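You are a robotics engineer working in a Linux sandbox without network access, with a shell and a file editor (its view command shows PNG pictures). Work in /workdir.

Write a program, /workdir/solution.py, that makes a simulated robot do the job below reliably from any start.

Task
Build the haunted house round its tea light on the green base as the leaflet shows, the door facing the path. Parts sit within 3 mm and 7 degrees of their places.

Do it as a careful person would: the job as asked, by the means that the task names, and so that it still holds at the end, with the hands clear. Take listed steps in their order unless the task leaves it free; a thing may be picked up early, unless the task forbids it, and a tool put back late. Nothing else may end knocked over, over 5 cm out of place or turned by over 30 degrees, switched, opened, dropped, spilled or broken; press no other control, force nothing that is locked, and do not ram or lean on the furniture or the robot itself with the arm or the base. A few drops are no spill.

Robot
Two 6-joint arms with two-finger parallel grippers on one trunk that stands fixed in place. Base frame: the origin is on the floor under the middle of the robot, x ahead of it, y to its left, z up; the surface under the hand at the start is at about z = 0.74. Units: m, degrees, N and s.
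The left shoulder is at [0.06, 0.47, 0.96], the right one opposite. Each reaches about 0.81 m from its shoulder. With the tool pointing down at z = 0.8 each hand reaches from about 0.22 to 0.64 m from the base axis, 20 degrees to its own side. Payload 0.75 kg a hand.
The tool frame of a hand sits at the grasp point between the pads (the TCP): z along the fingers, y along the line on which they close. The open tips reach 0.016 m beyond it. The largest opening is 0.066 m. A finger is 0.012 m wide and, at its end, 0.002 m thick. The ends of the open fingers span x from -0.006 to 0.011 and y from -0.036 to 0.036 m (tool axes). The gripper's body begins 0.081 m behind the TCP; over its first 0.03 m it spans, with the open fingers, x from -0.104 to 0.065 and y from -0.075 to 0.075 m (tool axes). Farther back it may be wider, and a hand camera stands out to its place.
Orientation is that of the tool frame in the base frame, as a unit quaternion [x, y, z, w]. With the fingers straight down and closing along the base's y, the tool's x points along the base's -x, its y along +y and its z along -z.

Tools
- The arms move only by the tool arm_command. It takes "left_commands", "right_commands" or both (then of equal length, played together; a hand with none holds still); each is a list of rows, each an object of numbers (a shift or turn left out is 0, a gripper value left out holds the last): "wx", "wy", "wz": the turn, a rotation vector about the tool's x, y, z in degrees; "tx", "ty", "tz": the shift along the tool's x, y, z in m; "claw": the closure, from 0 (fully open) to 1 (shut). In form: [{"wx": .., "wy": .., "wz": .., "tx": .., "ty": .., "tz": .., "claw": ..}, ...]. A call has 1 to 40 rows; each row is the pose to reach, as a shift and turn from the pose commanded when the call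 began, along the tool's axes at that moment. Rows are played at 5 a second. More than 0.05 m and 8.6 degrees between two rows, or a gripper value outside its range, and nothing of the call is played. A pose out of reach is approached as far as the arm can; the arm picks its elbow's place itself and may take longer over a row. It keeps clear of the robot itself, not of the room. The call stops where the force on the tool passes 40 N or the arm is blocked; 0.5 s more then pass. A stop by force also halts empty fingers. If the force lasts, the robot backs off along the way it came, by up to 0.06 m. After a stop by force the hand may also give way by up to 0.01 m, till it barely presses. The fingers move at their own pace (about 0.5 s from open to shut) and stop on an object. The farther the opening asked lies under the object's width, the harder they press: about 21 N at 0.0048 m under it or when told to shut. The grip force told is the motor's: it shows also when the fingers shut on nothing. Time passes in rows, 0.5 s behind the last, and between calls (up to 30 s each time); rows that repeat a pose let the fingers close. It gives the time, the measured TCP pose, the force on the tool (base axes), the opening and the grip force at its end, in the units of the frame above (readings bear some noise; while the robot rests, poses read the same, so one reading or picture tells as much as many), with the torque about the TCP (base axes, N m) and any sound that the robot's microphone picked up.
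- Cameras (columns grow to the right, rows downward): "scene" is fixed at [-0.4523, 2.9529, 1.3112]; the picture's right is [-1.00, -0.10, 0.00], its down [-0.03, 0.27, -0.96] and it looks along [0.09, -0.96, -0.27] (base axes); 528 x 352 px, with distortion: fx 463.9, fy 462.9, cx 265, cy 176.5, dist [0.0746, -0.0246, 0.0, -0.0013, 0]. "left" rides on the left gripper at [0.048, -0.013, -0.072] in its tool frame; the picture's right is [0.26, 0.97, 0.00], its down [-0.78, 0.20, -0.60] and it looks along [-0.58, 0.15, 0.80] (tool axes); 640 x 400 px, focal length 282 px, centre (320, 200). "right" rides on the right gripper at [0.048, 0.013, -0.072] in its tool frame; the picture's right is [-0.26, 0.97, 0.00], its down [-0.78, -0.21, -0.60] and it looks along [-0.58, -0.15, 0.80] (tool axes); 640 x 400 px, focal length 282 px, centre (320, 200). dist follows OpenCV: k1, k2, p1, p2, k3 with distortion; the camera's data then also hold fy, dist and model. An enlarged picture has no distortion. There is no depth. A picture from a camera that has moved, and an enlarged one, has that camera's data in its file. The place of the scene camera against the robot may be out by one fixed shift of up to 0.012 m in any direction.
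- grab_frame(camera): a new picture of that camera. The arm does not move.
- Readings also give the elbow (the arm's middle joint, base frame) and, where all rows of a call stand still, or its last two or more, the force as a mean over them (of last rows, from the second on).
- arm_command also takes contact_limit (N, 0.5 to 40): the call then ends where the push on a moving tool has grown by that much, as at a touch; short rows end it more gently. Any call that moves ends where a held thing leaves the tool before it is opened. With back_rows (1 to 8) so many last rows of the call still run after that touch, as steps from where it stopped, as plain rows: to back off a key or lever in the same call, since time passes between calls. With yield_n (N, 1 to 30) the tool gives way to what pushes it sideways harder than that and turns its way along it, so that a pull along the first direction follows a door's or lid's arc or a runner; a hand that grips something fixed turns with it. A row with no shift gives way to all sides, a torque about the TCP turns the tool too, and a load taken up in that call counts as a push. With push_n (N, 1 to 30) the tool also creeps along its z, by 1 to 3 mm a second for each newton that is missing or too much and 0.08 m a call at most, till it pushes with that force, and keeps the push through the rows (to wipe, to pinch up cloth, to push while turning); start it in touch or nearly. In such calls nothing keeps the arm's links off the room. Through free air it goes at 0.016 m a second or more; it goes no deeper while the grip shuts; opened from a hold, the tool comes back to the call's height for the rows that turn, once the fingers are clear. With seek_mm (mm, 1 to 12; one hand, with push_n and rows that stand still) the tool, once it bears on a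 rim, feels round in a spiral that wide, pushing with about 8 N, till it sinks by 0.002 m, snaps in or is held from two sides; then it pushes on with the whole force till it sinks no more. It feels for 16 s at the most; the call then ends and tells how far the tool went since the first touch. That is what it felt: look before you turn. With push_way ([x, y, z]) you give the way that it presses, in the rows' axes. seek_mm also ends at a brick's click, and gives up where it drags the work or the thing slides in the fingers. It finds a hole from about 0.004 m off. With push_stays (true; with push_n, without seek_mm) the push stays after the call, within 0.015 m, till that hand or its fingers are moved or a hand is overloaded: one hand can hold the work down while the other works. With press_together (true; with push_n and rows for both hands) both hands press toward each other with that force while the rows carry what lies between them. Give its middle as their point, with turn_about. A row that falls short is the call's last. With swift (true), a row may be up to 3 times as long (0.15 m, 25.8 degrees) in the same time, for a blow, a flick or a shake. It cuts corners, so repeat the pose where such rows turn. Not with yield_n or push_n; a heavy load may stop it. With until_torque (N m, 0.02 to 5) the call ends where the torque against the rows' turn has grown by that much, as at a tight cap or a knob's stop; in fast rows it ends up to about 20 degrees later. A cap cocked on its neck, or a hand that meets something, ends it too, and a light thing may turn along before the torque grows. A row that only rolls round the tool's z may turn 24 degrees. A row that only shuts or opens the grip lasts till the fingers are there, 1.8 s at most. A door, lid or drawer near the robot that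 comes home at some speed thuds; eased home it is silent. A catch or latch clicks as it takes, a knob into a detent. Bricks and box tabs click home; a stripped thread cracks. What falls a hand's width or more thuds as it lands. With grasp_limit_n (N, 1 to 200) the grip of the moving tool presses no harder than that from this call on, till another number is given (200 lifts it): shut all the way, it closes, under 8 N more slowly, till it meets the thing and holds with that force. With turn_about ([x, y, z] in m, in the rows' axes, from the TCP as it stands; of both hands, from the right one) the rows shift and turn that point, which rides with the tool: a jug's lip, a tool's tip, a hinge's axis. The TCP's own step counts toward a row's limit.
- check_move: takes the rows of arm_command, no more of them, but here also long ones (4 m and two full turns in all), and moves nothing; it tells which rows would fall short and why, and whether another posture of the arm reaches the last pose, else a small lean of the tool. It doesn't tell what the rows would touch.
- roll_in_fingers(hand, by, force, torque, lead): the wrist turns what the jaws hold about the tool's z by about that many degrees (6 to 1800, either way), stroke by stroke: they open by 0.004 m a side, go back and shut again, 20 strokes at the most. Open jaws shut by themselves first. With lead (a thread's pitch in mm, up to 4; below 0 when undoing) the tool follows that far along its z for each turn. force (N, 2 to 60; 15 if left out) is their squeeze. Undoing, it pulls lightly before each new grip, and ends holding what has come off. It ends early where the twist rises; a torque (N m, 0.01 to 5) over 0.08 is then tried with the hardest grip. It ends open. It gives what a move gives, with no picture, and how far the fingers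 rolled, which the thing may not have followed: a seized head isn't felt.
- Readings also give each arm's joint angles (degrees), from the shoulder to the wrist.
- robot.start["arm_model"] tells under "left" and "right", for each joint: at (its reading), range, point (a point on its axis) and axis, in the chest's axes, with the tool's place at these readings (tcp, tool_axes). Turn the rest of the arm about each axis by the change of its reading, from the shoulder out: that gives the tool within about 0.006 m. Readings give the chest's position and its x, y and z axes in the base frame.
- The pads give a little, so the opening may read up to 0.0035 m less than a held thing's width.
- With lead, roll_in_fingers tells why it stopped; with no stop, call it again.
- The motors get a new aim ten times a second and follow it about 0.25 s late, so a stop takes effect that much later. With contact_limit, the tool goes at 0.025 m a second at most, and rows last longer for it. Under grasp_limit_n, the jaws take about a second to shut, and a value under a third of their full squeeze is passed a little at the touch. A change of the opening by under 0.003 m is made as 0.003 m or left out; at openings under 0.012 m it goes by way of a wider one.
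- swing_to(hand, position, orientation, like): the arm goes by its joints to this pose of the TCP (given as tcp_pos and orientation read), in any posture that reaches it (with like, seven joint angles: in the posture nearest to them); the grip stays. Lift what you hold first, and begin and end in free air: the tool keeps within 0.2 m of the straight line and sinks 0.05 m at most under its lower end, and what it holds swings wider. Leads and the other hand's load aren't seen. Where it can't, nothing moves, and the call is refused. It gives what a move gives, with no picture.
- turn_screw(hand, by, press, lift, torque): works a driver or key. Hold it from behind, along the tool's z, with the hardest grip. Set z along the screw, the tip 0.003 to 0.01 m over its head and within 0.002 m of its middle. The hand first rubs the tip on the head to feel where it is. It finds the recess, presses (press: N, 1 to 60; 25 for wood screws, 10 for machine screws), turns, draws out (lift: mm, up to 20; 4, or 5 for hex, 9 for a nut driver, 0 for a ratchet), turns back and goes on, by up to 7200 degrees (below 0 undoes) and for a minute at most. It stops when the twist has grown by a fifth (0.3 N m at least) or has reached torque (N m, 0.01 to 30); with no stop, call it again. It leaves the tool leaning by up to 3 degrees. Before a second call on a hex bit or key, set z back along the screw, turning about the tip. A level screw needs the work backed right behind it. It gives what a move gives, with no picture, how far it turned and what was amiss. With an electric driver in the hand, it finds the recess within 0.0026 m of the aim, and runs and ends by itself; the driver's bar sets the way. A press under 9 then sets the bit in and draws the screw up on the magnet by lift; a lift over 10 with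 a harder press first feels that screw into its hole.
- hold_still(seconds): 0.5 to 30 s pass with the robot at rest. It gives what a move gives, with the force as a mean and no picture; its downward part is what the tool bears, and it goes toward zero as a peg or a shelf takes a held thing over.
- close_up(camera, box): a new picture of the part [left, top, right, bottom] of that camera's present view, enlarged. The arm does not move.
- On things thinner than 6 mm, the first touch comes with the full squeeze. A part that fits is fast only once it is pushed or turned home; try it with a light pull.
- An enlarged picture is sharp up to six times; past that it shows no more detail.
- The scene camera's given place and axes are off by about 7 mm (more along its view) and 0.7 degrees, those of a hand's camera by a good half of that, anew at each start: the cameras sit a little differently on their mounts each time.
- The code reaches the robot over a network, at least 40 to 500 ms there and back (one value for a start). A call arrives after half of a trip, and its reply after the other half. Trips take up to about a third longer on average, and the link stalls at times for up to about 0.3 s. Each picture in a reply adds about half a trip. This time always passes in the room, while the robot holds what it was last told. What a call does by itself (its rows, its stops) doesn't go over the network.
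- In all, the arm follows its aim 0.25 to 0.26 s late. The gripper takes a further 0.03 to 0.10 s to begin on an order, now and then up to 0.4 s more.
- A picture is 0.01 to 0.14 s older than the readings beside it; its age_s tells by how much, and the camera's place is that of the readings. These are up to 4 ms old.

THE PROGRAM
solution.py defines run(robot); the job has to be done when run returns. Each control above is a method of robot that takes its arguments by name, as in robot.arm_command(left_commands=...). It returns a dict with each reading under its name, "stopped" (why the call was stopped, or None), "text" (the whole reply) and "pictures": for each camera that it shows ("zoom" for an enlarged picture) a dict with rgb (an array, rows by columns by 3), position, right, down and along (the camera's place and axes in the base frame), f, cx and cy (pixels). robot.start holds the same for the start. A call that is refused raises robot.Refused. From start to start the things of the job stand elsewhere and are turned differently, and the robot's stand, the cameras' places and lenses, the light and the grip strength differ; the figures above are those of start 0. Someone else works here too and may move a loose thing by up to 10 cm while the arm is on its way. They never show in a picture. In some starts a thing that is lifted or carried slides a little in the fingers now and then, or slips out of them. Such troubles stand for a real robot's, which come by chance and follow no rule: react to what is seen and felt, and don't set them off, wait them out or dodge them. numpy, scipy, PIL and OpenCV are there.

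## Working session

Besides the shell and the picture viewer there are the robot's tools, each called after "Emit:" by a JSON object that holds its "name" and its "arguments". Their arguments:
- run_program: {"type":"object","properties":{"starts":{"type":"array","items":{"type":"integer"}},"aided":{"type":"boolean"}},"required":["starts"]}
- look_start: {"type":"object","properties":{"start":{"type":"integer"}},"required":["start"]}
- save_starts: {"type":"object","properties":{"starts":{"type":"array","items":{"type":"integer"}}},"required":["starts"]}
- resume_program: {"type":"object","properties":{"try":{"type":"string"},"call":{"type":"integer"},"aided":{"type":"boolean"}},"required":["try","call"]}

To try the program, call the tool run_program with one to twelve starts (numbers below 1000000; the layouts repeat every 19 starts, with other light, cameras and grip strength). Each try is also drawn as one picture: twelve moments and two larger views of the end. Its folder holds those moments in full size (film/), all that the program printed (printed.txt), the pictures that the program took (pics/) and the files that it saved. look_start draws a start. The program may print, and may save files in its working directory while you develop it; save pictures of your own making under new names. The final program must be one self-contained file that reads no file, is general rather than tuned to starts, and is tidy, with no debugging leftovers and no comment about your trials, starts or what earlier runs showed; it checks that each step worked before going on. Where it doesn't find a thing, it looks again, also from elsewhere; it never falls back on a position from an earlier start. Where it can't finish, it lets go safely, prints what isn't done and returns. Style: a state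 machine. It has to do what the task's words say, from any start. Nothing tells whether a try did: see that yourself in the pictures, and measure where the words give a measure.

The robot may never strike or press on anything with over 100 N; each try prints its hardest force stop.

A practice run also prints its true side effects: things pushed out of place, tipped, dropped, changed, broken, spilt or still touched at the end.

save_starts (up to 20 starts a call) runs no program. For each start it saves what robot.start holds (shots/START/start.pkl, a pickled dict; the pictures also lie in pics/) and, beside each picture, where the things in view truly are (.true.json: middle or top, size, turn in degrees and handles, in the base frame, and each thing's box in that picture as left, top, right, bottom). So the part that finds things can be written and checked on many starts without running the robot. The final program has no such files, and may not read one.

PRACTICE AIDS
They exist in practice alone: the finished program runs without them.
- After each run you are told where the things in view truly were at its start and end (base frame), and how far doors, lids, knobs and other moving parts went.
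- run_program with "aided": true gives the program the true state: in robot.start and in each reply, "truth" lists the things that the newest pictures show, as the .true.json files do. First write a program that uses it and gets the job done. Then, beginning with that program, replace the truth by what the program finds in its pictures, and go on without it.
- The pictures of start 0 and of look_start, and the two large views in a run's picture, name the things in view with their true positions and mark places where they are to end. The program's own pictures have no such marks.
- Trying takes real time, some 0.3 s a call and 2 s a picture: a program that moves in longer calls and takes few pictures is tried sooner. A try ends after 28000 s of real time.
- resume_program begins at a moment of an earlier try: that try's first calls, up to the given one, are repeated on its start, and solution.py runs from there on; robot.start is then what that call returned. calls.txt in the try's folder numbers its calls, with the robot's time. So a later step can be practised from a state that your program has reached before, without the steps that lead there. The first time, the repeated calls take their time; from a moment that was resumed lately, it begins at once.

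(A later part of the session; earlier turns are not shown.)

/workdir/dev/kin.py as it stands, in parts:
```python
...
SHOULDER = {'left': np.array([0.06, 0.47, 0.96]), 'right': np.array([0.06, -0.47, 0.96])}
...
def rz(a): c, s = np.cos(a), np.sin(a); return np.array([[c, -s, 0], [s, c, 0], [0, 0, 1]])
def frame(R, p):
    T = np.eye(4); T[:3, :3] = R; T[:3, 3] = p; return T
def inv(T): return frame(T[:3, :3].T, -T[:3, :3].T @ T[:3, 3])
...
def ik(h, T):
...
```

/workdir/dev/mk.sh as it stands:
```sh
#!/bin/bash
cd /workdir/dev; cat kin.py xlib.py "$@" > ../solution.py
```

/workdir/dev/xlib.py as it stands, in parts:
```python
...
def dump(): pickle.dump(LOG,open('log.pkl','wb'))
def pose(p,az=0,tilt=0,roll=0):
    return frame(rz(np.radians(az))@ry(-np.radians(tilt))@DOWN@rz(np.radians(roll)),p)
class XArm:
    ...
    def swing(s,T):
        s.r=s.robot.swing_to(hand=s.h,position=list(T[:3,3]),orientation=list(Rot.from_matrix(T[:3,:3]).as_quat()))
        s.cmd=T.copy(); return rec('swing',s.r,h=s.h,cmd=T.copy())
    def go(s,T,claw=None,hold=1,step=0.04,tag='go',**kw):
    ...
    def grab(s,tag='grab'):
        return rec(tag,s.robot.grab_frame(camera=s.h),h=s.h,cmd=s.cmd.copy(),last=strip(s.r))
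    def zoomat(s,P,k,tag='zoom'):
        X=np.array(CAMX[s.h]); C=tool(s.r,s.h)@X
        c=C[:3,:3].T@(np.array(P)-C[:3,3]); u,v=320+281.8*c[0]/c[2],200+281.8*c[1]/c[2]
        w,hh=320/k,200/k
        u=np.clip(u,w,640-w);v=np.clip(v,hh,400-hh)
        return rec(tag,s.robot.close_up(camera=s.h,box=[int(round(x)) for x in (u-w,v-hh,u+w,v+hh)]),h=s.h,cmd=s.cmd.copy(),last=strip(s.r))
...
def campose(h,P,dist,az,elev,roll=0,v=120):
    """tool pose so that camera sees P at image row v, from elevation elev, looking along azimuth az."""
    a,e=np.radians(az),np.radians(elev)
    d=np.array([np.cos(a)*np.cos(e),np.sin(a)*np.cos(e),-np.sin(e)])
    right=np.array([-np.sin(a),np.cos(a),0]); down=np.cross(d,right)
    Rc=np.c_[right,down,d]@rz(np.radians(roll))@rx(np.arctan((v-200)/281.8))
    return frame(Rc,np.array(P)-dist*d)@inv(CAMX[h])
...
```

View /workdir/pics/a.png

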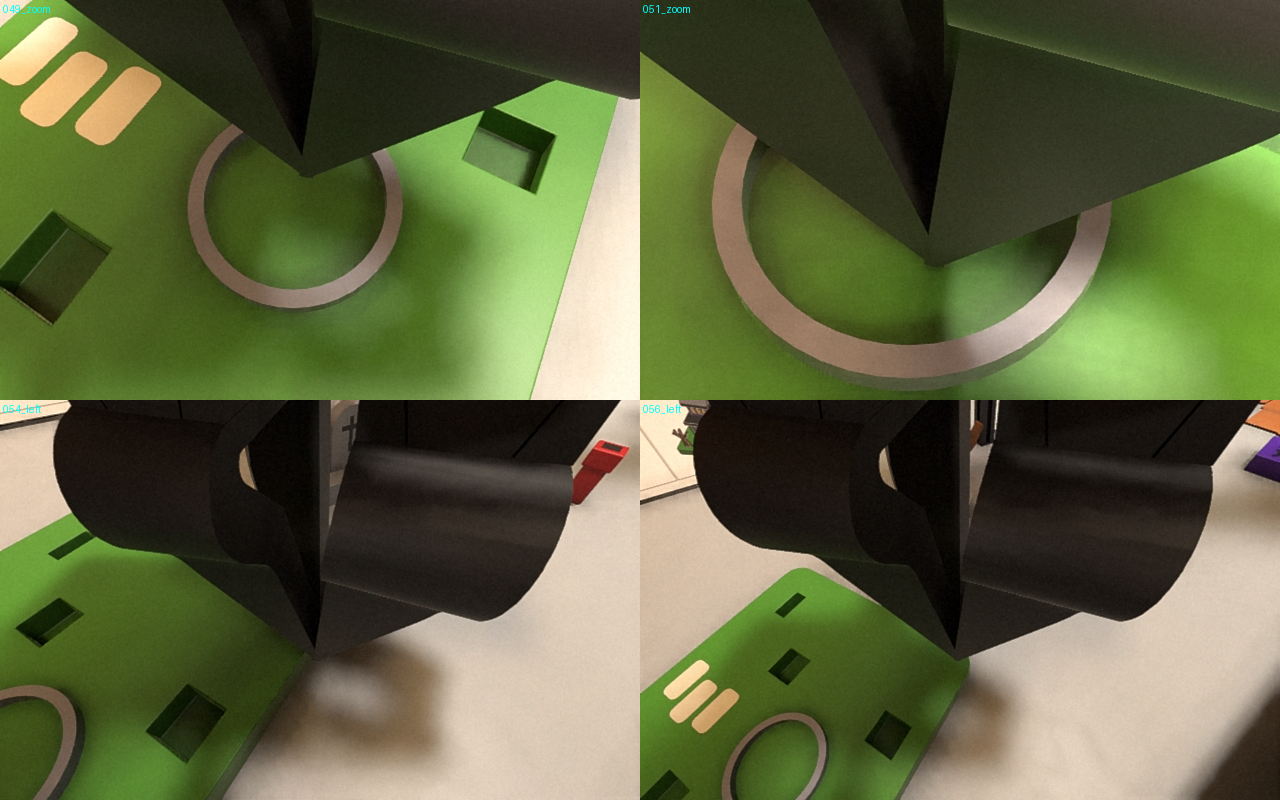

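```bash
cd /workdir; cat > dev/e4.py <<'EOF'
def brief(r,h): print(r['stopped'],r[h+'_tcp_pos'],r[h+'_contact_force'],r['text'].split('\n')[-1][:150])
def run(robot):
    L=XArm(robot,'left')
    c=np.array([0.329,0.126]); u=np.array([-0.914,-0.407])
    L.swing(pose([*(c+0.1*u),0.85],-66))
    L.go(pose([*(c+0.1*u),0.80],-66),claw=1)
    brief(L.go(pose([*(c+0.1*u),0.762],-66)),'left'); L.grab()
    for d in (0.085,0.075,0.065,0.055,0.045,0.035):
        brief(L.go(pose([*(c+d*u),0.762],-66),step=0.005),'left')
    L.grab()
    L.go(pose([*(c+0.09*u),0.762],-66),step=0.01)
    L.go(pose([*(c+0.1*u),0.9],-66),claw=0)
    L.grab()
    dump()
EOF
dev/mk.sh e4.py
```

```text
(no output)
```

Emit:
{"name": "run_program", "arguments": {"starts": [3]}}

```text
start 3: the program ran to its end; ended at 18 s after 14 calls; force stops 0; side effects: none; picture: runs/009_start3/film.png
truly, at the start (base frame, m): graveyard base middle [0.329, 0.126, 0.749], turned 114.0 degrees; battery tea light middle [0.372, 0.426, 0.758], turned 29.0 degrees; window wall middle [0.385, 0.33, 0.776], turned -75.0 degrees; window wall middle [0.354, 0.322, 0.776], turned -75.0 degrees; window wall middle [0.323, 0.314, 0.776], turned -75.0 degrees; door wall middle [0.292, 0.305, 0.776], turned -75.0 degrees; grooved corner post middle [0.502, -0.065, 0.782], turned -95.0 degrees; grooved corner post middle [0.499, -0.109, 0.782], turned -95.0 degrees; grooved corner post middle [0.495, -0.153, 0.782], turned -95.0 degrees; grooved corner post middle [0.492, -0.196, 0.782], turned -95.0 degrees; upper storey middle [0.535, 0.275, 0.768], turned 171.0 degrees; slate roof middle [0.582, 0.422, 0.758], turned -11.0 degrees; chimney middle [0.286, -0.175, 0.756], turned -170.0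 degrees; roof bat middle [0.436, -0.166, 0.775], turned -95.0 degrees; gravestone middle [0.386, -0.067, 0.766], turned -95.0 degrees; dead tree middle [0.443, -0.081, 0.778], turned -95.0 degrees
truly, at the end (base frame, m): graveyard base middle [0.361, 0.141, 0.749], turned 114.0 degrees; battery tea light middle [0.372, 0.426, 0.758], turned 29.0 degrees; window wall middle [0.385, 0.33, 0.776], turned -75.0 degrees; window wall middle [0.354, 0.322, 0.776], turned -75.0 degrees; window wall middle [0.323, 0.314, 0.776], turned -75.0 degrees; door wall middle [0.292, 0.305, 0.776], turned -75.0 degrees; grooved corner post middle [0.502, -0.065, 0.782], turned -95.0 degrees; grooved corner post middle [0.499, -0.109, 0.782], turned -95.0 degrees; grooved corner post middle [0.495, -0.153, 0.782], turned -95.0 degrees; grooved corner post middle [0.492, -0.196, 0.782], turned -95.0 degrees; upper storey middle [0.535, 0.275, 0.768], turned 171.0 degrees; chimney middle [0.496, 0.032, 0.756], turned -143.0 degrees; chimney middle [0.286, -0.175, 0.756], turned -170.0 degrees; roof bat middle [0.436, -0.166, 0.775], turned -95.0 degrees; gravestone middle [0.386, -0.067, 0.766], turned -95.0 degrees; dead tree middle [0.443, -0.081, 0.778], turned -95.0 degrees
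None [0.238, 0.0873, 0.7633] [-0.8, 0.5, 1.2] chest axes: [[1.0, 0.0, 0.0], [0.0, 1.0, 0.0], [0.0, 0.0, 1.0]]
None [0.2489, 0.0932, 0.762] [-0.7, 0.1, 0.7] chest axes: [[1.0, 0.0, 0.0], [0.0, 1.0, 0.0], [0.0, 0.0, 1.0]]
None [0.2576, 0.0977, 0.7617] [-0.8, -0.8, 0.2] chest axes: [[1.0, 0.0, 0.0], [0.0, 1.0, 0.0], [0.0, 0.0, 1.0]]
None [0.2624, 0.1004, 0.762] [-4.2, 1.3, 2.0] chest axes: [[1.0, 0.0, 0.0001], [0.0, 1.0, 0.0], [-0.0001, 0.0, 1.0]]
None [0.2713, 0.1048, 0.7624] [-3.9, 3.4, 2.2] chest axes: [[1.0, 0.0, 0.0001], [0.0, 1.0, 0.0], [-0.0001, 0.0, 1.0]]
None [0.2794, 0.109, 0.7628] [-4.8, 1.0, 4.2] chest axes: [[1.0, 0.0, 0.0001], [0.0, 1.0, 0.0], [-0.0001, 0.0, 1.0]]
None [0.2896, 0.1137, 0.7633] [-4.9, 2.6, 2.6] chest axes: [[1.0, 0.0, 0.0001], [0.0, 1.0, 0.0], [-0.0001, 0.0, 1.0]]
```

```bash
cd /workdir; cat > dev/e4.py <<'EOF'
def brief(r,h): print(r['stopped'],r[h+'_tcp_pos'],r[h+'_contact_force'])
def run(robot):
    L=XArm(robot,'left')
    c=np.array([0.406,-0.031]); 
    # start 5: push the base toward +x, off centre
    p=c+[-0.125,0.06]
    L.swing(pose([*p,0.85],-66))
    L.go(pose([*p,0.80],-66),claw=1)
    brief(L.go(pose([*p,0.762],-66)),'left')
    brief(L.go(pose([*(p+[0.16,-0.02]),0.762],-56,10),step=0.006),'left')
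    L.go(pose([*(p+[0.14,-0.02]),0.762],-56,10),step=0.01)
    L.go(pose([*(p+[0.1,0.0]),0.9],-56),claw=0)
    L.grab()
    dump()
EOF
dev/mk.sh e4.py
```

```text
(no output)
```

Emit:
{"name": "run_program", "arguments": {"starts": [5]}}

```text
start 5: the program ran to its end; ended at 14 s after 7 calls; force stops 0; side effects: none; picture: runs/010_start5/film.png
truly, at the start (base frame, m): graveyard base middle [0.406, -0.031, 0.749], turned -6.0 degrees; battery tea light middle [0.672, 0.31, 0.758], turned 13.0 degrees; window wall middle [0.456, 0.173, 0.776], turned -93.0 degrees; window wall middle [0.424, 0.175, 0.776], turned -93.0 degrees; window wall middle [0.392, 0.176, 0.776], turned -93.0 degrees; door wall middle [0.36, 0.178, 0.776], turned -93.0 degrees; grooved corner post middle [0.484, -0.175, 0.782], turned -76.0 degrees; grooved corner post middle [0.495, -0.218, 0.782], turned -76.0 degrees; grooved corner post middle [0.505, -0.261, 0.782], turned -76.0 degrees; grooved corner post middle [0.516, -0.303, 0.782], turned -76.0 degrees; upper storey middle [0.586, 0.188, 0.768], turned -36.0 degrees; slate roof middle [0.359, 0.316, 0.758], turned -51.0 degrees; chimney middle [0.642, -0.278, 0.756], turned -92.0 degrees; roof bat middle [0.454, -0.292, 0.775], turned -76.0 degrees; gravestone middle [0.374, -0.214, 0.766], turned -76.0 degrees; dead tree middle [0.433, -0.209, 0.778], turned -76.0 degrees
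truly, at the end (base frame, m): graveyard base middle [0.515, -0.066, 0.749], turned -19.0 degrees; window wall middle [0.456, 0.173, 0.776], turned -93.0 degrees; window wall middle [0.424, 0.175, 0.776], turned -93.0 degrees; window wall middle [0.392, 0.176, 0.776], turned -93.0 degrees; door wall middle [0.36, 0.178, 0.776], turned -93.0 degrees; grooved corner post middle [0.484, -0.175, 0.782], turned -76.0 degrees; grooved corner post middle [0.495, -0.218, 0.782], turned -76.0 degrees; grooved corner post middle [0.505, -0.261, 0.782], turned -76.0 degrees; grooved corner post middle [0.516, -0.303, 0.782], turned -76.0 degrees; upper storey middle [0.586, 0.188, 0.768], turned -36.0 degrees; slate roof middle [0.359, 0.316, 0.758], turned -51.0 degrees; chimney middle [0.597, -0.148, 0.756], turned -166.0 degrees; chimney middle [0.642, -0.278, 0.756], turned -92.0 degrees; roof bat middle [0.454, -0.292, 0.775], turned -76.0 degrees; gravestone middle [0.374, -0.214, 0.766], turned -76.0 degrees; dead tree middle [0.433, -0.209, 0.778], turned -76.0 degrees
None [0.2816, 0.0311, 0.7591] [0.2, -0.9, 0.9]
None [0.4327, 0.0087, 0.7562] [-8.7, 6.6, 5.5]
```

```bash
cd /workdir
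cat > dev/e5.py <<'EOF'
def views(h,P,n,seed):
    rng=np.random.default_rng(seed); out=[]
    az0=np.degrees(np.arctan2(*(np.array(P)-SHOULDER[h])[[1,0]]))
    while len(out)<n:
        T=campose(h,P,rng.uniform(0.17,0.32),az0+rng.uniform(-150,150),rng.uniform(40,89),rng.uniform(-25,25),rng.uniform(90,130))
        q=ik(h,T)
        if q is None or T[2,3]<0.85: continue
        q=np.degrees(q)
        if not(20<q[2]<150 and q[1]<65 and abs(q[3])<50 and 25<q[4]<118 and abs(q[5])<165): continue
        out.append(T)
    out.sort(key=lambda T:ik(h,T)[5])
    return out
def run(robot):
    A={h:XArm(robot,h) for h in ('left','right')}
    P=[0.306,0.062,0.754]
    park={'left':pose([0.35,0.45,1.0],0),'right':pose([0.35,-0.45,1.0],0)}
    for h in A: A[h].swing(park[h])
    for h in A:
        a=A[h]
        for T in views(h,P,22,1):
            try: a.swing(T)
            except robot.Refused as e: print(e); continue
            a.r=robot.hold_still(seconds=0.5)
            a.zoomat(P,1.6,'cal')
        a.swing(park[h])
    dump()
EOF
dev/mk.sh e5.py
```

```text
(no output)
```

Emit:
{"name": "run_program", "arguments": {"starts": [9,28]}}

```text
start 9: the program ran to its end; ended at 135 s after 136 calls; force stops 0; side effects: none; picture: runs/011_start9/film.png
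truly, at the start (base frame, m): graveyard base middle [0.306, 0.062, 0.749], turned -9.0 degrees; window wall middle [0.393, 0.256, 0.776], turned -73.0 degrees; window wall middle [0.362, 0.247, 0.776], turned -73.0 degrees; window wall middle [0.332, 0.238, 0.776], turned -73.0 degrees; door wall middle [0.301, 0.228, 0.776], turned -73.0 degrees; grooved corner post middle [0.348, -0.129, 0.782], turned -74.0 degrees; grooved corner post middle [0.36, -0.171, 0.782], turned -74.0 degrees; grooved corner post middle [0.372, -0.213, 0.782], turned -74.0 degrees; grooved corner post middle [0.384, -0.256, 0.782], turned -74.0 degrees; upper storey middle [0.536, 0.28, 0.768], turned -168.0 degrees; slate roof middle [0.476, 0.389, 0.758], turned 2.0 degrees; chimney middle [0.445, 0.025, 0.756], turned -144.0 degrees; roof bat middle [0.322, -0.247, 0.775], turned -74.0 degrees; dead tree middle [0.298, -0.165, 0.778], turned -74.0 degrees; post holder middle [0.31, -0.208, 0.747], turned -74.0 degrees; wall holder middle [0.347, 0.242, 0.747], turned -73.0 degrees
truly, at the end (base frame, m): graveyard base middle [0.306, 0.062, 0.749], turned -9.0 degrees; window wall middle [0.393, 0.256, 0.776], turned -73.0 degrees; window wall middle [0.362, 0.247, 0.776], turned -73.0 degrees; window wall middle [0.332, 0.238, 0.776], turned -73.0 degrees; door wall middle [0.301, 0.228, 0.776], turned -73.0 degrees; grooved corner post middle [0.348, -0.129, 0.782], turned -74.0 degrees; grooved corner post middle [0.36, -0.171, 0.782], turned -74.0 degrees; grooved corner post middle [0.372, -0.213, 0.782], turned -74.0 degrees; grooved corner post middle [0.384, -0.256, 0.782], turned -74.0 degrees; upper storey middle [0.536, 0.28, 0.768], turned -168.0 degrees; slate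 roof middle [0.476, 0.389, 0.758], turned 2.0 degrees; chimney middle [0.445, 0.025, 0.756], turned -144.0 degrees; roof bat middle [0.322, -0.247, 0.775], turned -74.0 degrees; dead tree middle [0.298, -0.165, 0.778], turned -74.0 degrees; candle tin middle [0.392, -0.475, 0.748], turned -100.0 degrees; earring box middle [0.287, -0.475, 0.748], turned -84.0 degrees

start 28: the program ran to its end; ended at 129 s after 136 calls; force stops 0; side effects: none; picture: runs/011_start28/film.png
truly, at the start (base frame, m): graveyard base middle [0.306, 0.062, 0.749], turned -9.0 degrees; battery tea light middle [0.216, 0.388, 0.758], turned -123.0 degrees; window wall middle [0.393, 0.256, 0.776], turned -73.0 degrees; window wall middle [0.362, 0.247, 0.776], turned -73.0 degrees; window wall middle [0.332, 0.238, 0.776], turned -73.0 degrees; door wall middle [0.301, 0.228, 0.776], turned -73.0 degrees; grooved corner post middle [0.348, -0.129, 0.782], turned -74.0 degrees; grooved corner post middle [0.36, -0.171, 0.782], turned -74.0 degrees; grooved corner post middle [0.372, -0.213, 0.782], turned -74.0 degrees; grooved corner post middle [0.384, -0.256, 0.782], turned -74.0 degrees; upper storey middle [0.536, 0.28, 0.768], turned -168.0 degrees; slate roof middle [0.476, 0.389, 0.758], turned 2.0 degrees; chimney middle [0.445, 0.025, 0.756], turned -144.0 degrees; chimney middle [0.309, -0.072, 0.756], turned 13.0 degrees; roof bat middle [0.322, -0.247, 0.775], turned -74.0 degrees; gravestone middle [0.239, -0.172, 0.766], turned -74.0 degrees
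truly, at the end (base frame, m): graveyard base middle [0.334, 0.053, 0.749], turned -9.0 degrees; battery tea light middle [0.216, 0.388, 0.758], turned -123.0 degrees; window wall middle [0.393, 0.256, 0.776], turned -73.0 degrees; window wall middle [0.362, 0.247, 0.776], turned -73.0 degrees; window wall middle [0.332, 0.238, 0.776], turned -73.0 degrees; door wall middle [0.301, 0.228, 0.776], turned -73.0 degrees; grooved corner post middle [0.348, -0.129, 0.782], turned -74.0 degrees; grooved corner post middle [0.36, -0.171, 0.782], turned -74.0 degrees; grooved corner post middle [0.372, -0.213, 0.782], turned -74.0 degrees; grooved corner post middle [0.384, -0.256, 0.782], turned -74.0 degrees; upper storey middle [0.536, 0.28, 0.768], turned -168.0 degrees; slate roof middle [0.476, 0.389, 0.758], turned 2.0 degrees; chimney middle [0.445, 0.025, 0.756], turned -144.0 degrees; chimney middle [0.309, -0.072, 0.756], turned 13.0 degrees; roof bat middle [0.322, -0.247, 0.775], turned -74.0 degrees; gravestone middle [0.239, -0.172, 0.766], turned -74.0 degrees
```

```bash
cd /workdir; ls -d runs/*; ls runs/011*/pics | head -8; cd runs/006_start3/pics; cat 003_left.json 004_zoom.json
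```

```text
runs/002_start1
runs/003_start0
runs/004_start0
runs/005_start3
runs/006_start3
runs/007_start3
runs/008_start3
runs/009_start3
runs/010_start5
runs/011_start28
runs/011_start9
runs/011_start28/pics:
000_left.json
000_left.png
000_right.json
000_right.png
000_scene.json
000_scene.png
006_zoom.json
{"position": [0.3223, 0.1359, 1.0466], "right": [0.7602, 0.6496, 0.003], "down": [0.6072, -0.7121, 0.3525], "along": [0.2311, -0.2662, -0.9358], "f": 281.8, "cx": 320.0, "cy": 200.0, "age_s": 0.047}{"position": [0.3223, 0.1359, 1.0466], "right": [0.7605, 0.6494, 0.0029], "down": [0.607, -0.7123, 0.3525], "along": [0.231, -0.2664, -0.9358], "f": 732.0, "cx": 325.2, "cy": 446.8, "age_s": 0.028}
```

```bash
cd /workdir/dev; cat > util.py <<'EOF'
import pickle,glob,json,os,cv2
import numpy as np
from PIL import Image
np.set_printoptions(precision=2,suppress=True,linewidth=200)
def loadpic(f):
    p=json.load(open(f[:-4]+'.json')); p={k:(np.array(v) if isinstance(v,list) else v) for k,v in p.items()}
    p['rgb']=np.array(Image.open(f).convert('RGB')); p['file']=f; return p
def loadrun(d):
    """log entries that hold a picture, with it attached"""
    L=pickle.load(open(d+'/log.pkl','rb'))
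    fs=[f for f in sorted(glob.glob(d+'/pics/*.png')) if not os.path.basename(f).startswith('000')]
    E=[e for e in L if e['r']['pictures']]
    assert len(E)==len(fs),(len(E),len(fs))
    for e,f in zip(E,fs): e['pic']=loadpic(f)
    return E
def sheet(ims,cols,out='/workdir/pics/a.png',sc=1):
    ims=[cv2.resize(i,None,fx=sc,fy=sc,interpolation=cv2.INTER_AREA) if sc!=1 else i for i in ims]
    H=max(i.shape[0] for i in ims);W=max(i.shape[1] for i in ims)
    S=np.zeros((H*((len(ims)+cols-1)//cols),W*cols,3),np.uint8)
    for k,i in enumerate(ims): S[H*(k//cols):H*(k//cols)+i.shape[0],W*(k%cols):W*(k%cols)+i.shape[1]]=i
    Image.fromarray(S).save(out)
EOF
python3 -c "
from util import *
from kin import *
E=loadrun('../runs/011_start9')
B=frame(rz(np.radians(-9)),[0.306,0.062,0.754])
ims=[]
for e in E[::4]:
    p=e['pic']; R=np.c_[p['right'],p['down'],p['along']]
    K=np.array([[p['f'],0,p['cx']],[0,p['f'],p['cy']],[0,0,1]])
    M=inv(frame(R,p['position']))@B
    H=K@M[:3][:,[0,1,3]]@np.array([[.0008,0,-.13],[0,-.0008,.11],[0,0,1]])
    im=cv2.warpPerspective(p['rgb'],H,(325,275),flags=cv2.WARP_INVERSE_MAP|cv2.INTER_LINEAR)
    cv2.rectangle(im,(44,44),(281,231),(255,0,0),1); cv2.putText(im,e['h'][0]+str(E.index(e)),(3,14),0,.5,(0,255,255)); ims.append(im)
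sheet(ims,4)
"
```

```text
Traceback (most recent call last):
  File "<string>", line 13, in <module>
    cv2.rectangle(im,(44,44),(281,231),(255,0,0),1); cv2.putText(im,e['h'][0]+str(E.index(e)),(3,14),0,.5,(0,255,255)); ims.append(im)
                                                                                  ~~~~~~~^^^
ValueError: The truth value of an array with more than one element is ambiguous. Use a.any() or a.all()
```

View /workdir/pics/a.png

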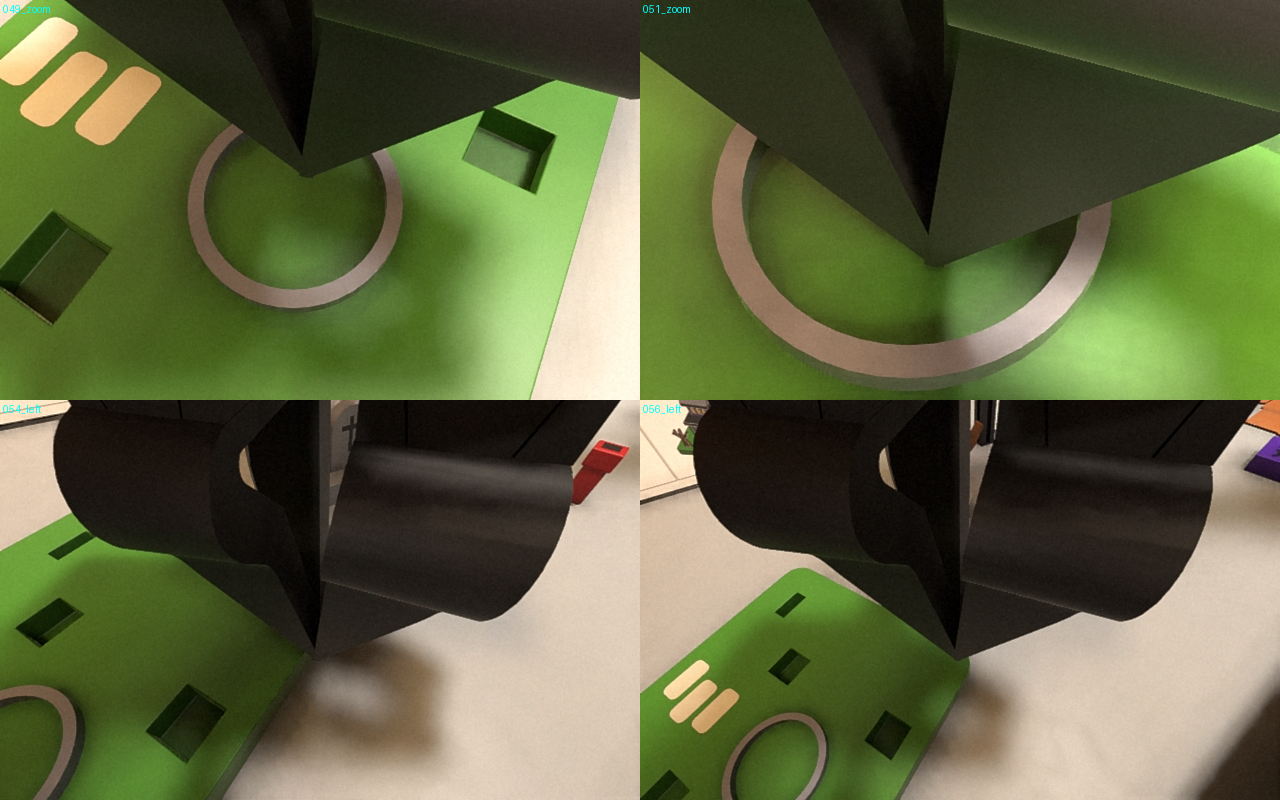

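```bash
cd /workdir/dev; rm ../pics/a.png; python3 -c "
from util import *
from kin import *
E=loadrun('../runs/011_start9')
B=frame(rz(np.radians(-9)),[0.306,0.062,0.754])
ims=[]
for i,e in list(enumerate(E))[::4]:
    p=e['pic']; R=np.c_[p['right'],p['down'],p['along']]
    K=np.array([[p['f'],0,p['cx']],[0,p['f'],p['cy']],[0,0,1]])
    M=inv(frame(R,p['position']))@B
    H=K@M[:3][:,[0,1,3]]@np.array([[.0008,0,-.13],[0,-.0008,.11],[0,0,1]])
    im=cv2.warpPerspective(p['rgb'],H,(325,275),flags=cv2.WARP_INVERSE_MAP|cv2.INTER_LINEAR)
    cv2.rectangle(im,(44,44),(281,231),(255,0,0),1); cv2.putText(im,e['h'][0]+str(i),(3,14),0,.5,(0,255,255)); ims.append(im)
sheet(ims,4)
"
```

```text
(no output)
```

View /workdir/pics/a.png

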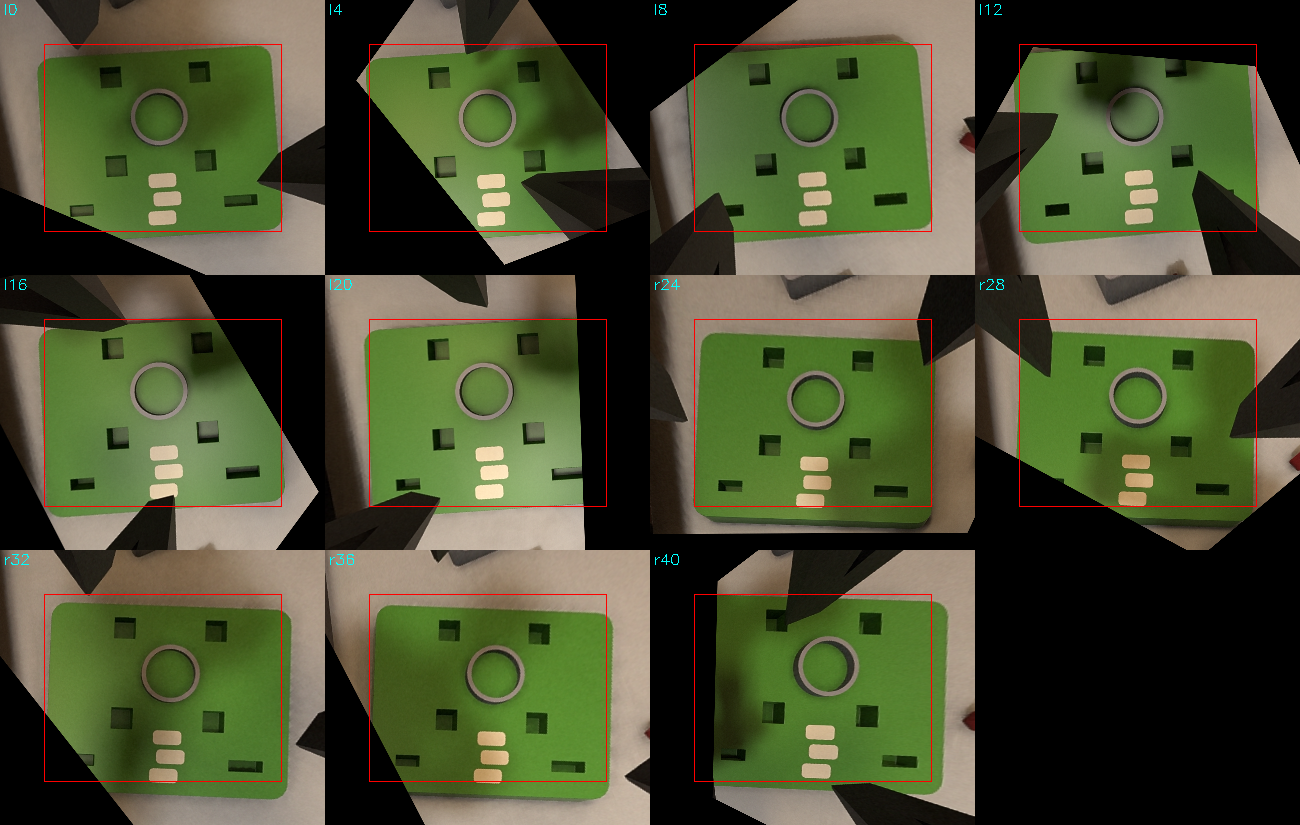

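```bash
cd /workdir/dev; cat > geo.py <<'EOF'
import cv2
import numpy as np
from scipy.optimize import least_squares
from scipy.spatial import ConvexHull, Delaunay
from scipy.spatial.transform import Rotation

MM = 0.001
DEG = np.pi / 180


# ---------------------------------------------------------------- frames

def rx(a):
    c, s = np.cos(a), np.sin(a)
    return np.array([[1, 0, 0], [0, c, -s], [0, s, c]])


def ry(a):
    c, s = np.cos(a), np.sin(a)
    return np.array([[c, 0, s], [0, 1, 0], [-s, 0, c]])


def rz(a):
    c, s = np.cos(a), np.sin(a)
    return np.array([[c, -s, 0], [s, c, 0], [0, 0, 1]])


def frame(R, p=(0, 0, 0)):
    T = np.eye(4)
    T[:3, :3], T[:3, 3] = R, p
    return T


def shift(x=0.0, y=0.0, z=0.0):
    return frame(np.eye(3), (x, y, z))


def inv(T):
    return frame(T[:3, :3].T, -T[:3, :3].T @ T[:3, 3])


def apply(T, points):
    return np.asarray(points) @ T[:3, :3].T + T[:3, 3]


def rotvec(R):
    return cv2.Rodrigues(np.ascontiguousarray(R, float))[0].ravel()


def twist(v):
    """The frame that is shifted by v[:3] and turned by the rotation vector v[3:]."""
    return frame(cv2.Rodrigues(np.array(v[3:], float))[0], v[:3])


def untwist(T):
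    return np.r_[T[:3, 3], rotvec(T[:3, :3])]


def unit(v):
    v = np.asarray(v, float)
    return v / np.maximum(np.linalg.norm(v, axis=-1, keepdims=True), 1e-12)


def yaw_of(T):
    return np.arctan2(T[1, 0], T[0, 0])


def lean_of(T):
    return np.arccos(np.clip(T[2, 2], -1, 1))


def wrap(a, period=2 * np.pi):
    return (a + period / 2) % period - period / 2


def between(A, B, s):
    """The frame at the fraction s of the straight way from A to B."""
    return A @ twist(s * untwist(inv(A) @ B))

EOF
cat > shape.py <<'EOF'
from geo import *
#---
# ---------------------------------------------------------------- shapes

def rect(w, d, x=0.0, y=0.0, r=0.0):
    """Counter-clockwise outline of a rectangle, with corners rounded by r."""
    out = []
    for k, (sx, sy) in enumerate([(1, 1), (-1, 1), (-1, -1), (1, -1)]):
        for a in (k + np.linspace(0, 1, 5 if r else 1)) * np.pi / 2:
            out.append([x + sx * (w / 2 - r) + r * np.cos(a), y + sy * (d / 2 - r) + r * np.sin(a)])
    return np.array(out)


def circle(r, x=0.0, y=0.0, n=32):
    a = np.arange(n) * 2 * np.pi / n
    return np.c_[x + r * np.cos(a), y + r * np.sin(a)]


def arch(w, bottom, top, x=0.0):
    a = np.linspace(0, np.pi, 11)
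    bow = np.c_[x + w / 2 * np.cos(a), top - w / 2 + w / 2 * np.sin(a)]
    return np.vstack([[x + w / 2, bottom], bow, [x - w / 2, bottom]])


def level(outline, z):
    return np.c_[outline, np.full(len(outline), float(z))]


def upright(outline, y):
    return np.c_[outline[:, 0], np.full(len(outline), float(y)), outline[:, 1]]


def area_normal(ring):
    return unit(np.cross(ring, np.roll(ring, -1, 0)).sum(0))


class Shape:
    """A part as edges to find in pictures and convex lumps that hide and collide. Built in mm."""

    def __init__(self):
        self.edges = np.zeros((0, 4, 3))        # two ends and the normals of the two faces
        self.marked = np.zeros(0, bool)         # shows even where it is no outline
        self.planes, self.starts = np.zeros((0, 4)), []
        self.lumps = []

    def add_edges(self, a, b, n1, n2, marked=None):
        rows = np.stack(np.broadcast_arrays(a * MM, b * MM, n1, n2), 1)
        if marked is None:
            marked = (rows[:, 2] * rows[:, 3]).sum(1) < np.cos(35 * DEG)
        self.edges = np.concatenate([self.edges, rows])
        self.marked = np.r_[self.marked, np.broadcast_to(marked, len(rows))]

    def lump(self, *rings):
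        points = np.vstack(rings) * MM
        hull = ConvexHull(points)
        planes = np.unique(hull.equations.round(6), axis=0)
        box = np.r_[np.c_[np.eye(3), -points.max(0)], np.c_[-np.eye(3), points.min(0)]]
        self.starts.append(len(self.planes))
        self.planes = np.vstack([self.planes, planes, box])
        self.lumps.append(hull)
        return self

    def loft(self, *rings, ends=(True, True), convex=True):
        """The body through these outlines, which follow each other along their normal."""
        rings = np.array(rings)
        axis = unit(rings[-1].mean(0) - rings[0].mean(0))
        if area_normal(rings[0]) @ axis < 0:
            rings = rings[:, ::-1]
        ahead = np.roll(rings, -1, 1)
        sides = unit(np.cross(ahead[:-1] - rings[1:], ahead[1:] - rings[:-1]))
        faces = [-area_normal(rings[0])] + list(sides) + [area_normal(rings[-1])]
        for k in range(len(rings)):
            if (k > 0 or ends[0]) and (k < len(rings) - 1 or ends[1]):
                self.add_edges(rings[k], ahead[k], faces[k], faces[k + 1])
        for k, side in enumerate(sides):
            self.add_edges(rings[k], rings[k + 1], side, np.roll(side, 1, 0))
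        return self.lump(*rings) if convex else self

    def cutout(self, outline, thickness):
        """A flat figure that stands in the x-z plane."""
        front, back = upright(outline, -thickness / 2), upright(outline, thickness / 2)
        self.loft(front, back, convex=False)
        for corners in Delaunay(outline).simplices:
            middle = tuple(outline[corners].mean(0))
            if cv2.pointPolygonTest(outline.astype(np.float32), middle, True) > 0.05:
                self.lump(front[corners], back[corners])
        return self

    def mark(self, ring, normal, closed=True):
        """An outline on a face: paint, or the rim of a socket."""
        a, b = (ring, np.roll(ring, -1, 0)) if closed else (ring[:-1], ring[1:])
        normal = unit(normal)
        self.add_edges(a, b, normal, normal, True)
        return self

    def clearance(self, points):
        """About how far these points lie outside the body; negative within."""
        gap = points @ self.planes[:, :3].T + self.planes[:, 3]
        return np.maximum.reduceat(gap, self.starts, 1).min(1)

    def hides(self, eye, points, margin):
        """Which points lie behind the body, grown by margin, as seen from eye."""
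        out = self.planes[:, :3] @ eye + self.planes[:, 3] - margin
        rate = (points - eye) @ self.planes[:, :3].T
        t = -out / np.where(np.abs(rate) < 1e-12, 1e-12, rate)
        enter = np.maximum.reduceat(np.where(rate <= -1e-12, t, 0.0), self.starts, 1)
        leave = np.minimum.reduceat(np.where(rate > -1e-12, t, 1.0), self.starts, 1)
        return (np.maximum(enter, 0) < np.minimum(leave, 1)).any(1)

    def corners(self):
        return np.vstack([hull.points[hull.vertices] for hull in self.lumps])

EOF
cat > vis.py <<'EOF'
from shape import *
#---
# ---------------------------------------------------------------- finding shapes in pictures

class Picture:
    """One picture. Poses that go with it are given in the camera's frame."""

    def __init__(self, data):
        self.rgb = np.asarray(data['rgb'])[..., :3]
        self.f = float(data['f'])
        self.centre = np.array([data['cx'], data['cy']], float) - 0.5
        self.size = np.array(self.rgb.shape[1::-1])
        self.smooth = cv2.GaussianBlur(self.rgb.astype(np.float32), (0, 0), 0.8)
        self.blockers = []                      # (shape, pose, margin) of what may be in the way

    def project(self, points):
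        return points[..., :2] / np.maximum(points[..., 2:], 1e-3) * self.f + self.centre

    def rays(self, uv):
        xy = (np.asarray(uv, float) - self.centre) / self.f
        return np.concatenate([xy, np.ones(xy.shape[:-1] + (1,))], -1)

    def holds(self, uv, border=3):
        return ((uv >= border) & (uv <= self.size - 1 - border)).all(-1)

    def free(self, points):
        """Which points are in the picture and not behind a blocker."""
        seen = (points[:, 2] > 0.02) & self.holds(self.project(points))
        for shape, pose, margin in self.blockers:
            back = inv(pose)
            seen[seen] = ~shape.hides(back[:3, 3], apply(back, points[seen]), margin)
        return seen

    def edge_points(self, shape, pose, spacing=6.0):
        """Points on the shape's visible edges (own frame), their normals in the picture,
        and whether they lie on its outline, in which case the normal points outward."""
        eye = inv(pose)[:3, 3]
        a, b, n1, n2 = shape.edges.transpose(1, 0, 2)
        sight = unit(eye - (a + b) / 2)
        f1, f2 = (n1 * sight).sum(1), (n2 * sight).sum(1)
        outline = (f1 > 0) != (f2 > 0)
        shown = outline | (shape.marked & (np.minimum(f1, f2) > 0.1))
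        ua, ub = self.project(apply(pose, a)), self.project(apply(pose, b))
        length = np.minimum(np.linalg.norm(ub - ua, axis=1), 1500)
        due = np.where(shown & (length > 1.5), length / spacing, 0)
        count = np.diff(np.r_[0, np.cumsum(due)].round()).astype(int)
        k = np.repeat(np.arange(len(a)), count)
        s = (np.arange(len(k)) - np.repeat(np.cumsum(count) - count, count) + 0.5) / count[k]
        points = a[k] + s[:, None] * (b - a)[k]
        seen = self.free(apply(pose, points))
        seen[seen] = ~shape.hides(eye, points[seen], -0.3 * MM)
        k, points = k[seen], points[seen]
        normals = unit(ub - ua)[k][:, ::-1] * [1, -1]
        outward = self.project(apply(pose, points + 1e-4 * (n1 + n2)[k]))
        flip = ((outward - self.project(apply(pose, points))) * normals).sum(1) < 0
        normals[flip] *= -1
        return points, normals, outline[k]

    def steps(self, uv, normals, reach):
        """The strongest steps of colour across each point: offsets (px) and strengths."""
        t = np.arange(-reach - 2, reach + 3, dtype=np.float32)
        line = uv[:, None] + t[:, None] * normals[:, None]
        colour = 0
        for side in (-2, 0, 2):
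            at = (line + side * (normals[:, None, ::-1] * [1, -1])).astype(np.float32)
            colour = colour + cv2.remap(self.smooth, at, None, cv2.INTER_LINEAR,
                                        borderMode=cv2.BORDER_REPLICATE) / 3
        g = np.linalg.norm(colour[:, 2:] - colour[:, :-2], axis=2) / 2
        left, mid, right = g[:, :-2], g[:, 1:-1], g[:, 2:]
        peak = np.where((mid > left) & (mid >= right) & (mid > 1.5), mid, 0)
        offset = t[2:-2] + 0.5 * (left - right) / np.minimum(left - 2 * mid + right, -1e-6)
        best = np.argsort(-peak, 1)[:, :4]
        return np.take_along_axis(offset, best, 1), np.take_along_axis(peak, best, 1)


class Fit:
    """A pose that was fitted to edges: how certain it is and what share of the edges was met."""

    def __init__(self, pose, cov, share, count):
        self.pose, self.cov, self.share, self.count = pose, cov, share, count


def edge_terms(picture, shape, pose, reach):
    points, normals, _ = picture.edge_points(shape, pose)
    if not len(points):
        return None
    uv = picture.project(apply(pose, points))
    offsets, strengths = picture.steps(uv, normals, reach)
    return picture, points, normals, (uv * normals).sum(1)[:, None] + offsets, strengths


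def edge_errors(term, pose, scale):
    """Distance of each point to the step that suits it best, its weight and its derivatives."""
    picture, points, normals, places, strengths = term
    P = apply(pose, points)
    errors = (picture.project(P) * normals).sum(1)[:, None] - places
    weights = strengths / (strengths + 5) * np.clip(1 - (errors / scale) ** 2, 0, 1) ** 2
    weights *= (strengths / np.maximum(strengths[:, :1], 1e-6)) ** 0.5
    best = weights.argmax(1)[:, None]
    grad = np.c_[normals, -(P[:, :2] * normals).sum(1) / P[:, 2]] * (picture.f / P[:, 2:])
    grad = grad @ pose[:3, :3]
    return (np.take_along_axis(errors, best, 1)[:, 0], np.take_along_axis(weights, best, 1)[:, 0],
            np.c_[grad, np.cross(points, grad)])


def fit_edges(pictures, shape, pose, spread, reaches=(12, 6, 4), expected=None):
    """Moves the pose till the shape's edges lie on those of the pictures, all from one place.
    spread: how far it may lie from the expected pose, as six deviations or their covariance."""
    expected = pose if expected is None else expected
    prior = np.linalg.inv(np.diag(np.square(spread)) if np.ndim(spread) == 1 else spread)
    for reach in reaches:
        terms = [t for t in (edge_terms(p, shape, pose, reach) for p in pictures) if t]
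        if not terms:
            return Fit(pose, np.linalg.inv(prior), 0.0, 0)
        for scale in np.array([1.3, 1.0, 0.75, 0.55, 0.5]) * reach:
            e, w, J = (np.concatenate(x) for x in zip(*[edge_errors(t, pose, scale) for t in terms]))
            trust = w * 4 / scale ** 2
            info = J.T @ (J * trust[:, None]) + prior
            pose = pose @ twist(-np.linalg.solve(info, J.T @ (e * trust) + prior @ untwist(inv(expected) @ pose)))
    return Fit(pose, np.linalg.inv(info), float(np.mean((w > 0.08) & (np.abs(e) < 1.3))), len(e))

EOF
cat >> util.py <<'EOF'
def overlay(P,items,up=1,spacing=3):
    from geo import apply
    im=P.rgb.copy()
    if up!=1: im=cv2.resize(im,None,fx=up,fy=up,interpolation=cv2.INTER_CUBIC)
    cols=[(255,0,255),(0,255,255),(255,255,0),(255,80,0),(0,120,255)]
    for i,(sh,T) in enumerate(items):
        pts,n,o=P.edge_points(sh,T,spacing)
        for u,v in (P.project(apply(T,pts))+0.5)*up-0.5:
            im[int(round(v)),int(round(u))]=cols[i%5]
    return im
def campic(p):
    from geo import frame
    u,_,vt=np.linalg.svd(np.c_[p['right'],p['down'],p['along']])
    return frame(u@vt,p['position'])
def bundle(make,par,views,free,rounds=(6,4,4),spread=None,verbose=True):
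    """views: list of [pictures,pose]; refines shape parameters and poses. Finite differences on edge ends."""
    from vis import fit_edges,edge_terms,edge_errors,apply,twist,MM,DEG
    par=dict(par)
    if spread is None: spread=np.r_[[20*MM]*3,[10*DEG]*3]
    for reach in rounds:
        sh=make(par)
        dE=[]
        for k in free:
            p2=dict(par);p2[k]+=0.01; dE.append((make(p2).edges[:,:2]-sh.edges[:,:2])/0.01)
        dE=np.array(dE)
        H=np.eye(len(free))*0.3; g=np.zeros(len(free)); shares=[]
        for v in views:
            F=fit_edges(v[0],sh,v[1],spread,(reach,reach)); v[1]=F.pose; shares.append(F.share)
            Js=[];es=[];ws=[]
            for P in v[0]:
                t=edge_terms(P,sh,v[1],reach)
                if not t: continue
                e,w,J=edge_errors(t,v[1],reach*0.7)
                pts=t[1]; a,b=sh.edges[:,0],sh.edges[:,1]; d=b-a
                s=np.clip(((pts[:,None]-a)*d).sum(2)/np.maximum((d*d).sum(1),1e-14),0,1)
                k=np.linalg.norm(a+s[...,None]*d-pts[:,None],axis=2).argmin(1); s=s[np.arange(len(k)),k]
                dp=dE[:,k,0]*(1-s)[:,None]+dE[:,k,1]*s[:,None]
                Js.append(np.c_[J,(dp*J[:,:3]).sum(2).T]);es.append(e);ws.append(w)
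            if not Js: continue
            J,e,w=np.vstack(Js),np.concatenate(es),np.concatenate(ws)
            A=J.T@(J*w[:,None]); b=J.T@(e*w); A[:6,:6]+=np.diag(1/np.square(spread))
            K=np.linalg.solve(A[:6,:6],A[:6,6:]); H+=A[6:,6:]-A[6:,:6]@K; g+=b[6:]-K.T@b[:6]
        d=-np.linalg.solve(H,g)
        for k,x in zip(free,d): par[k]+=x
    sd=np.sqrt(np.diag(np.linalg.inv(H)))
    if verbose: print(' '.join(f'{k}={par[k]:.2f}({s:.2f})' for k,s in zip(free,sd)),'\nshares',np.round(shares,2))
    return par
EOF
cat > m_base.py <<'EOF'
from util import *
from vis import *
UP=np.array([0,0,1.])
def make(p):
    s=Shape(); o=rect(190,150,r=p['r']); H=14
    s.loft(level(o,H-p['th']),level(o,H),ends=(False,True))
    for sx in(-1,1):
        for sy in(-1,1): s.mark(level(rect(p['sock'],p['sock'],sx*p['px'],p['hy']+sy*p['py']),H),UP)
    s.mark(level(circle(p['ro'],0,p['ry']),H+p['rh']),UP).mark(level(circle(p['ri'],0,p['ry']),H+p['rh']),UP)
    for k in '123': s.mark(level(rect(p['sw'],p['sd'],p['x'+k],p['y'+k],p['sr']),H+p['sh']),UP)
    s.mark(level(rect(p['tw'],p['td'],p['tx'],p['ty']),H),UP).mark(level(rect(p['gw'],p['gd'],p['gx'],p['gy']),H),UP)
    return s
par=dict(r=12,th=14,sock=17,px=35.5,py=35.5,hy=20,ro=22.8,ri=19.5,ry=20,rh=4,sw=22,sd=12,sr=4,sh=0.3,x1=0,x2=3,x3=-2,y1=-29,y2=-44,y3=-59,tw=19,td=9,tx=-66,ty=-49,gw=27,gd=9,gx=62,gy=-49)
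if __name__=='__main__':
    E=loadrun('../runs/011_start9'); sh=make(par)
    B=frame(rz(-9*DEG),[0.306,0.062,0.74]); views=[]
    for e in E:
        P=Picture(e['pic']); C=campic(e['pic']); best=None
        c={'left':(-.001,-.004,3.5),'right':(.004,-.012,-2)}[e['h']]
        for dx in(-.005,0,.005):
          for dy in (-.004,.004):
            F=fit_edges([P],sh,inv(C)@B@frame(rz(c[2]*DEG),[c[0]+dx,c[1]+dy,0]),np.r_[[10*MM]*3,[4*DEG]*3],(16,10,6,4))
            if best is None or F.share>best.share: best=F
        views.append([[P],best.pose])
    par=bundle(make,par,views,[k for k in par if k!='th'],(6,5,4,4))
    pickle.dump([(e['h'],e['last'],e['pic']['position'],campic(e['pic']),v[1]) for e,v in zip(E,views)],open('cal9.pkl','wb'))
    sheet([overlay(views[i][0][0],[(make(par),views[i][1])]) for i in (0,9,30,41)],2)
EOF
time python3 m_base.py
```

```text
r=11.99(0.08) sock=17.07(0.02) px=36.02(0.01) py=36.00(0.01) hy=20.02(0.02) ro=22.62(0.01) ri=19.27(0.01) ry=20.03(0.02) rh=4.25(0.03) sw=22.21(0.04) sd=11.20(0.02) sr=3.32(0.07) sh=0.46(0.03) x1=-0.00(0.03) x2=3.00(0.03) x3=-2.00(0.03) y1=-30.00(0.02) y2=-45.01(0.02) y3=-60.01(0.02) tw=19.06(0.07) td=9.11(0.05) tx=-66.05(0.04) ty=-50.01(0.03) gw=26.91(0.07) gd=9.06(0.04) gx=62.02(0.04) gy=-49.99(0.02) 
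shares [0.98 0.97 0.97 0.99 0.88 0.94 0.9  0.96 0.96 0.93 0.88 0.93 0.9  0.97 0.99 1.   0.93 0.97 0.97 0.98 0.94 1.   1.   1.   0.98 0.97 0.98 0.95 0.95 1.   0.93 0.97 1.   1.   0.95 0.88 1.   0.94 1.
 0.94 0.93 0.94 0.98 0.92]
real	0m17.050s
user	0m12.210s
sys	0m0.582s
```

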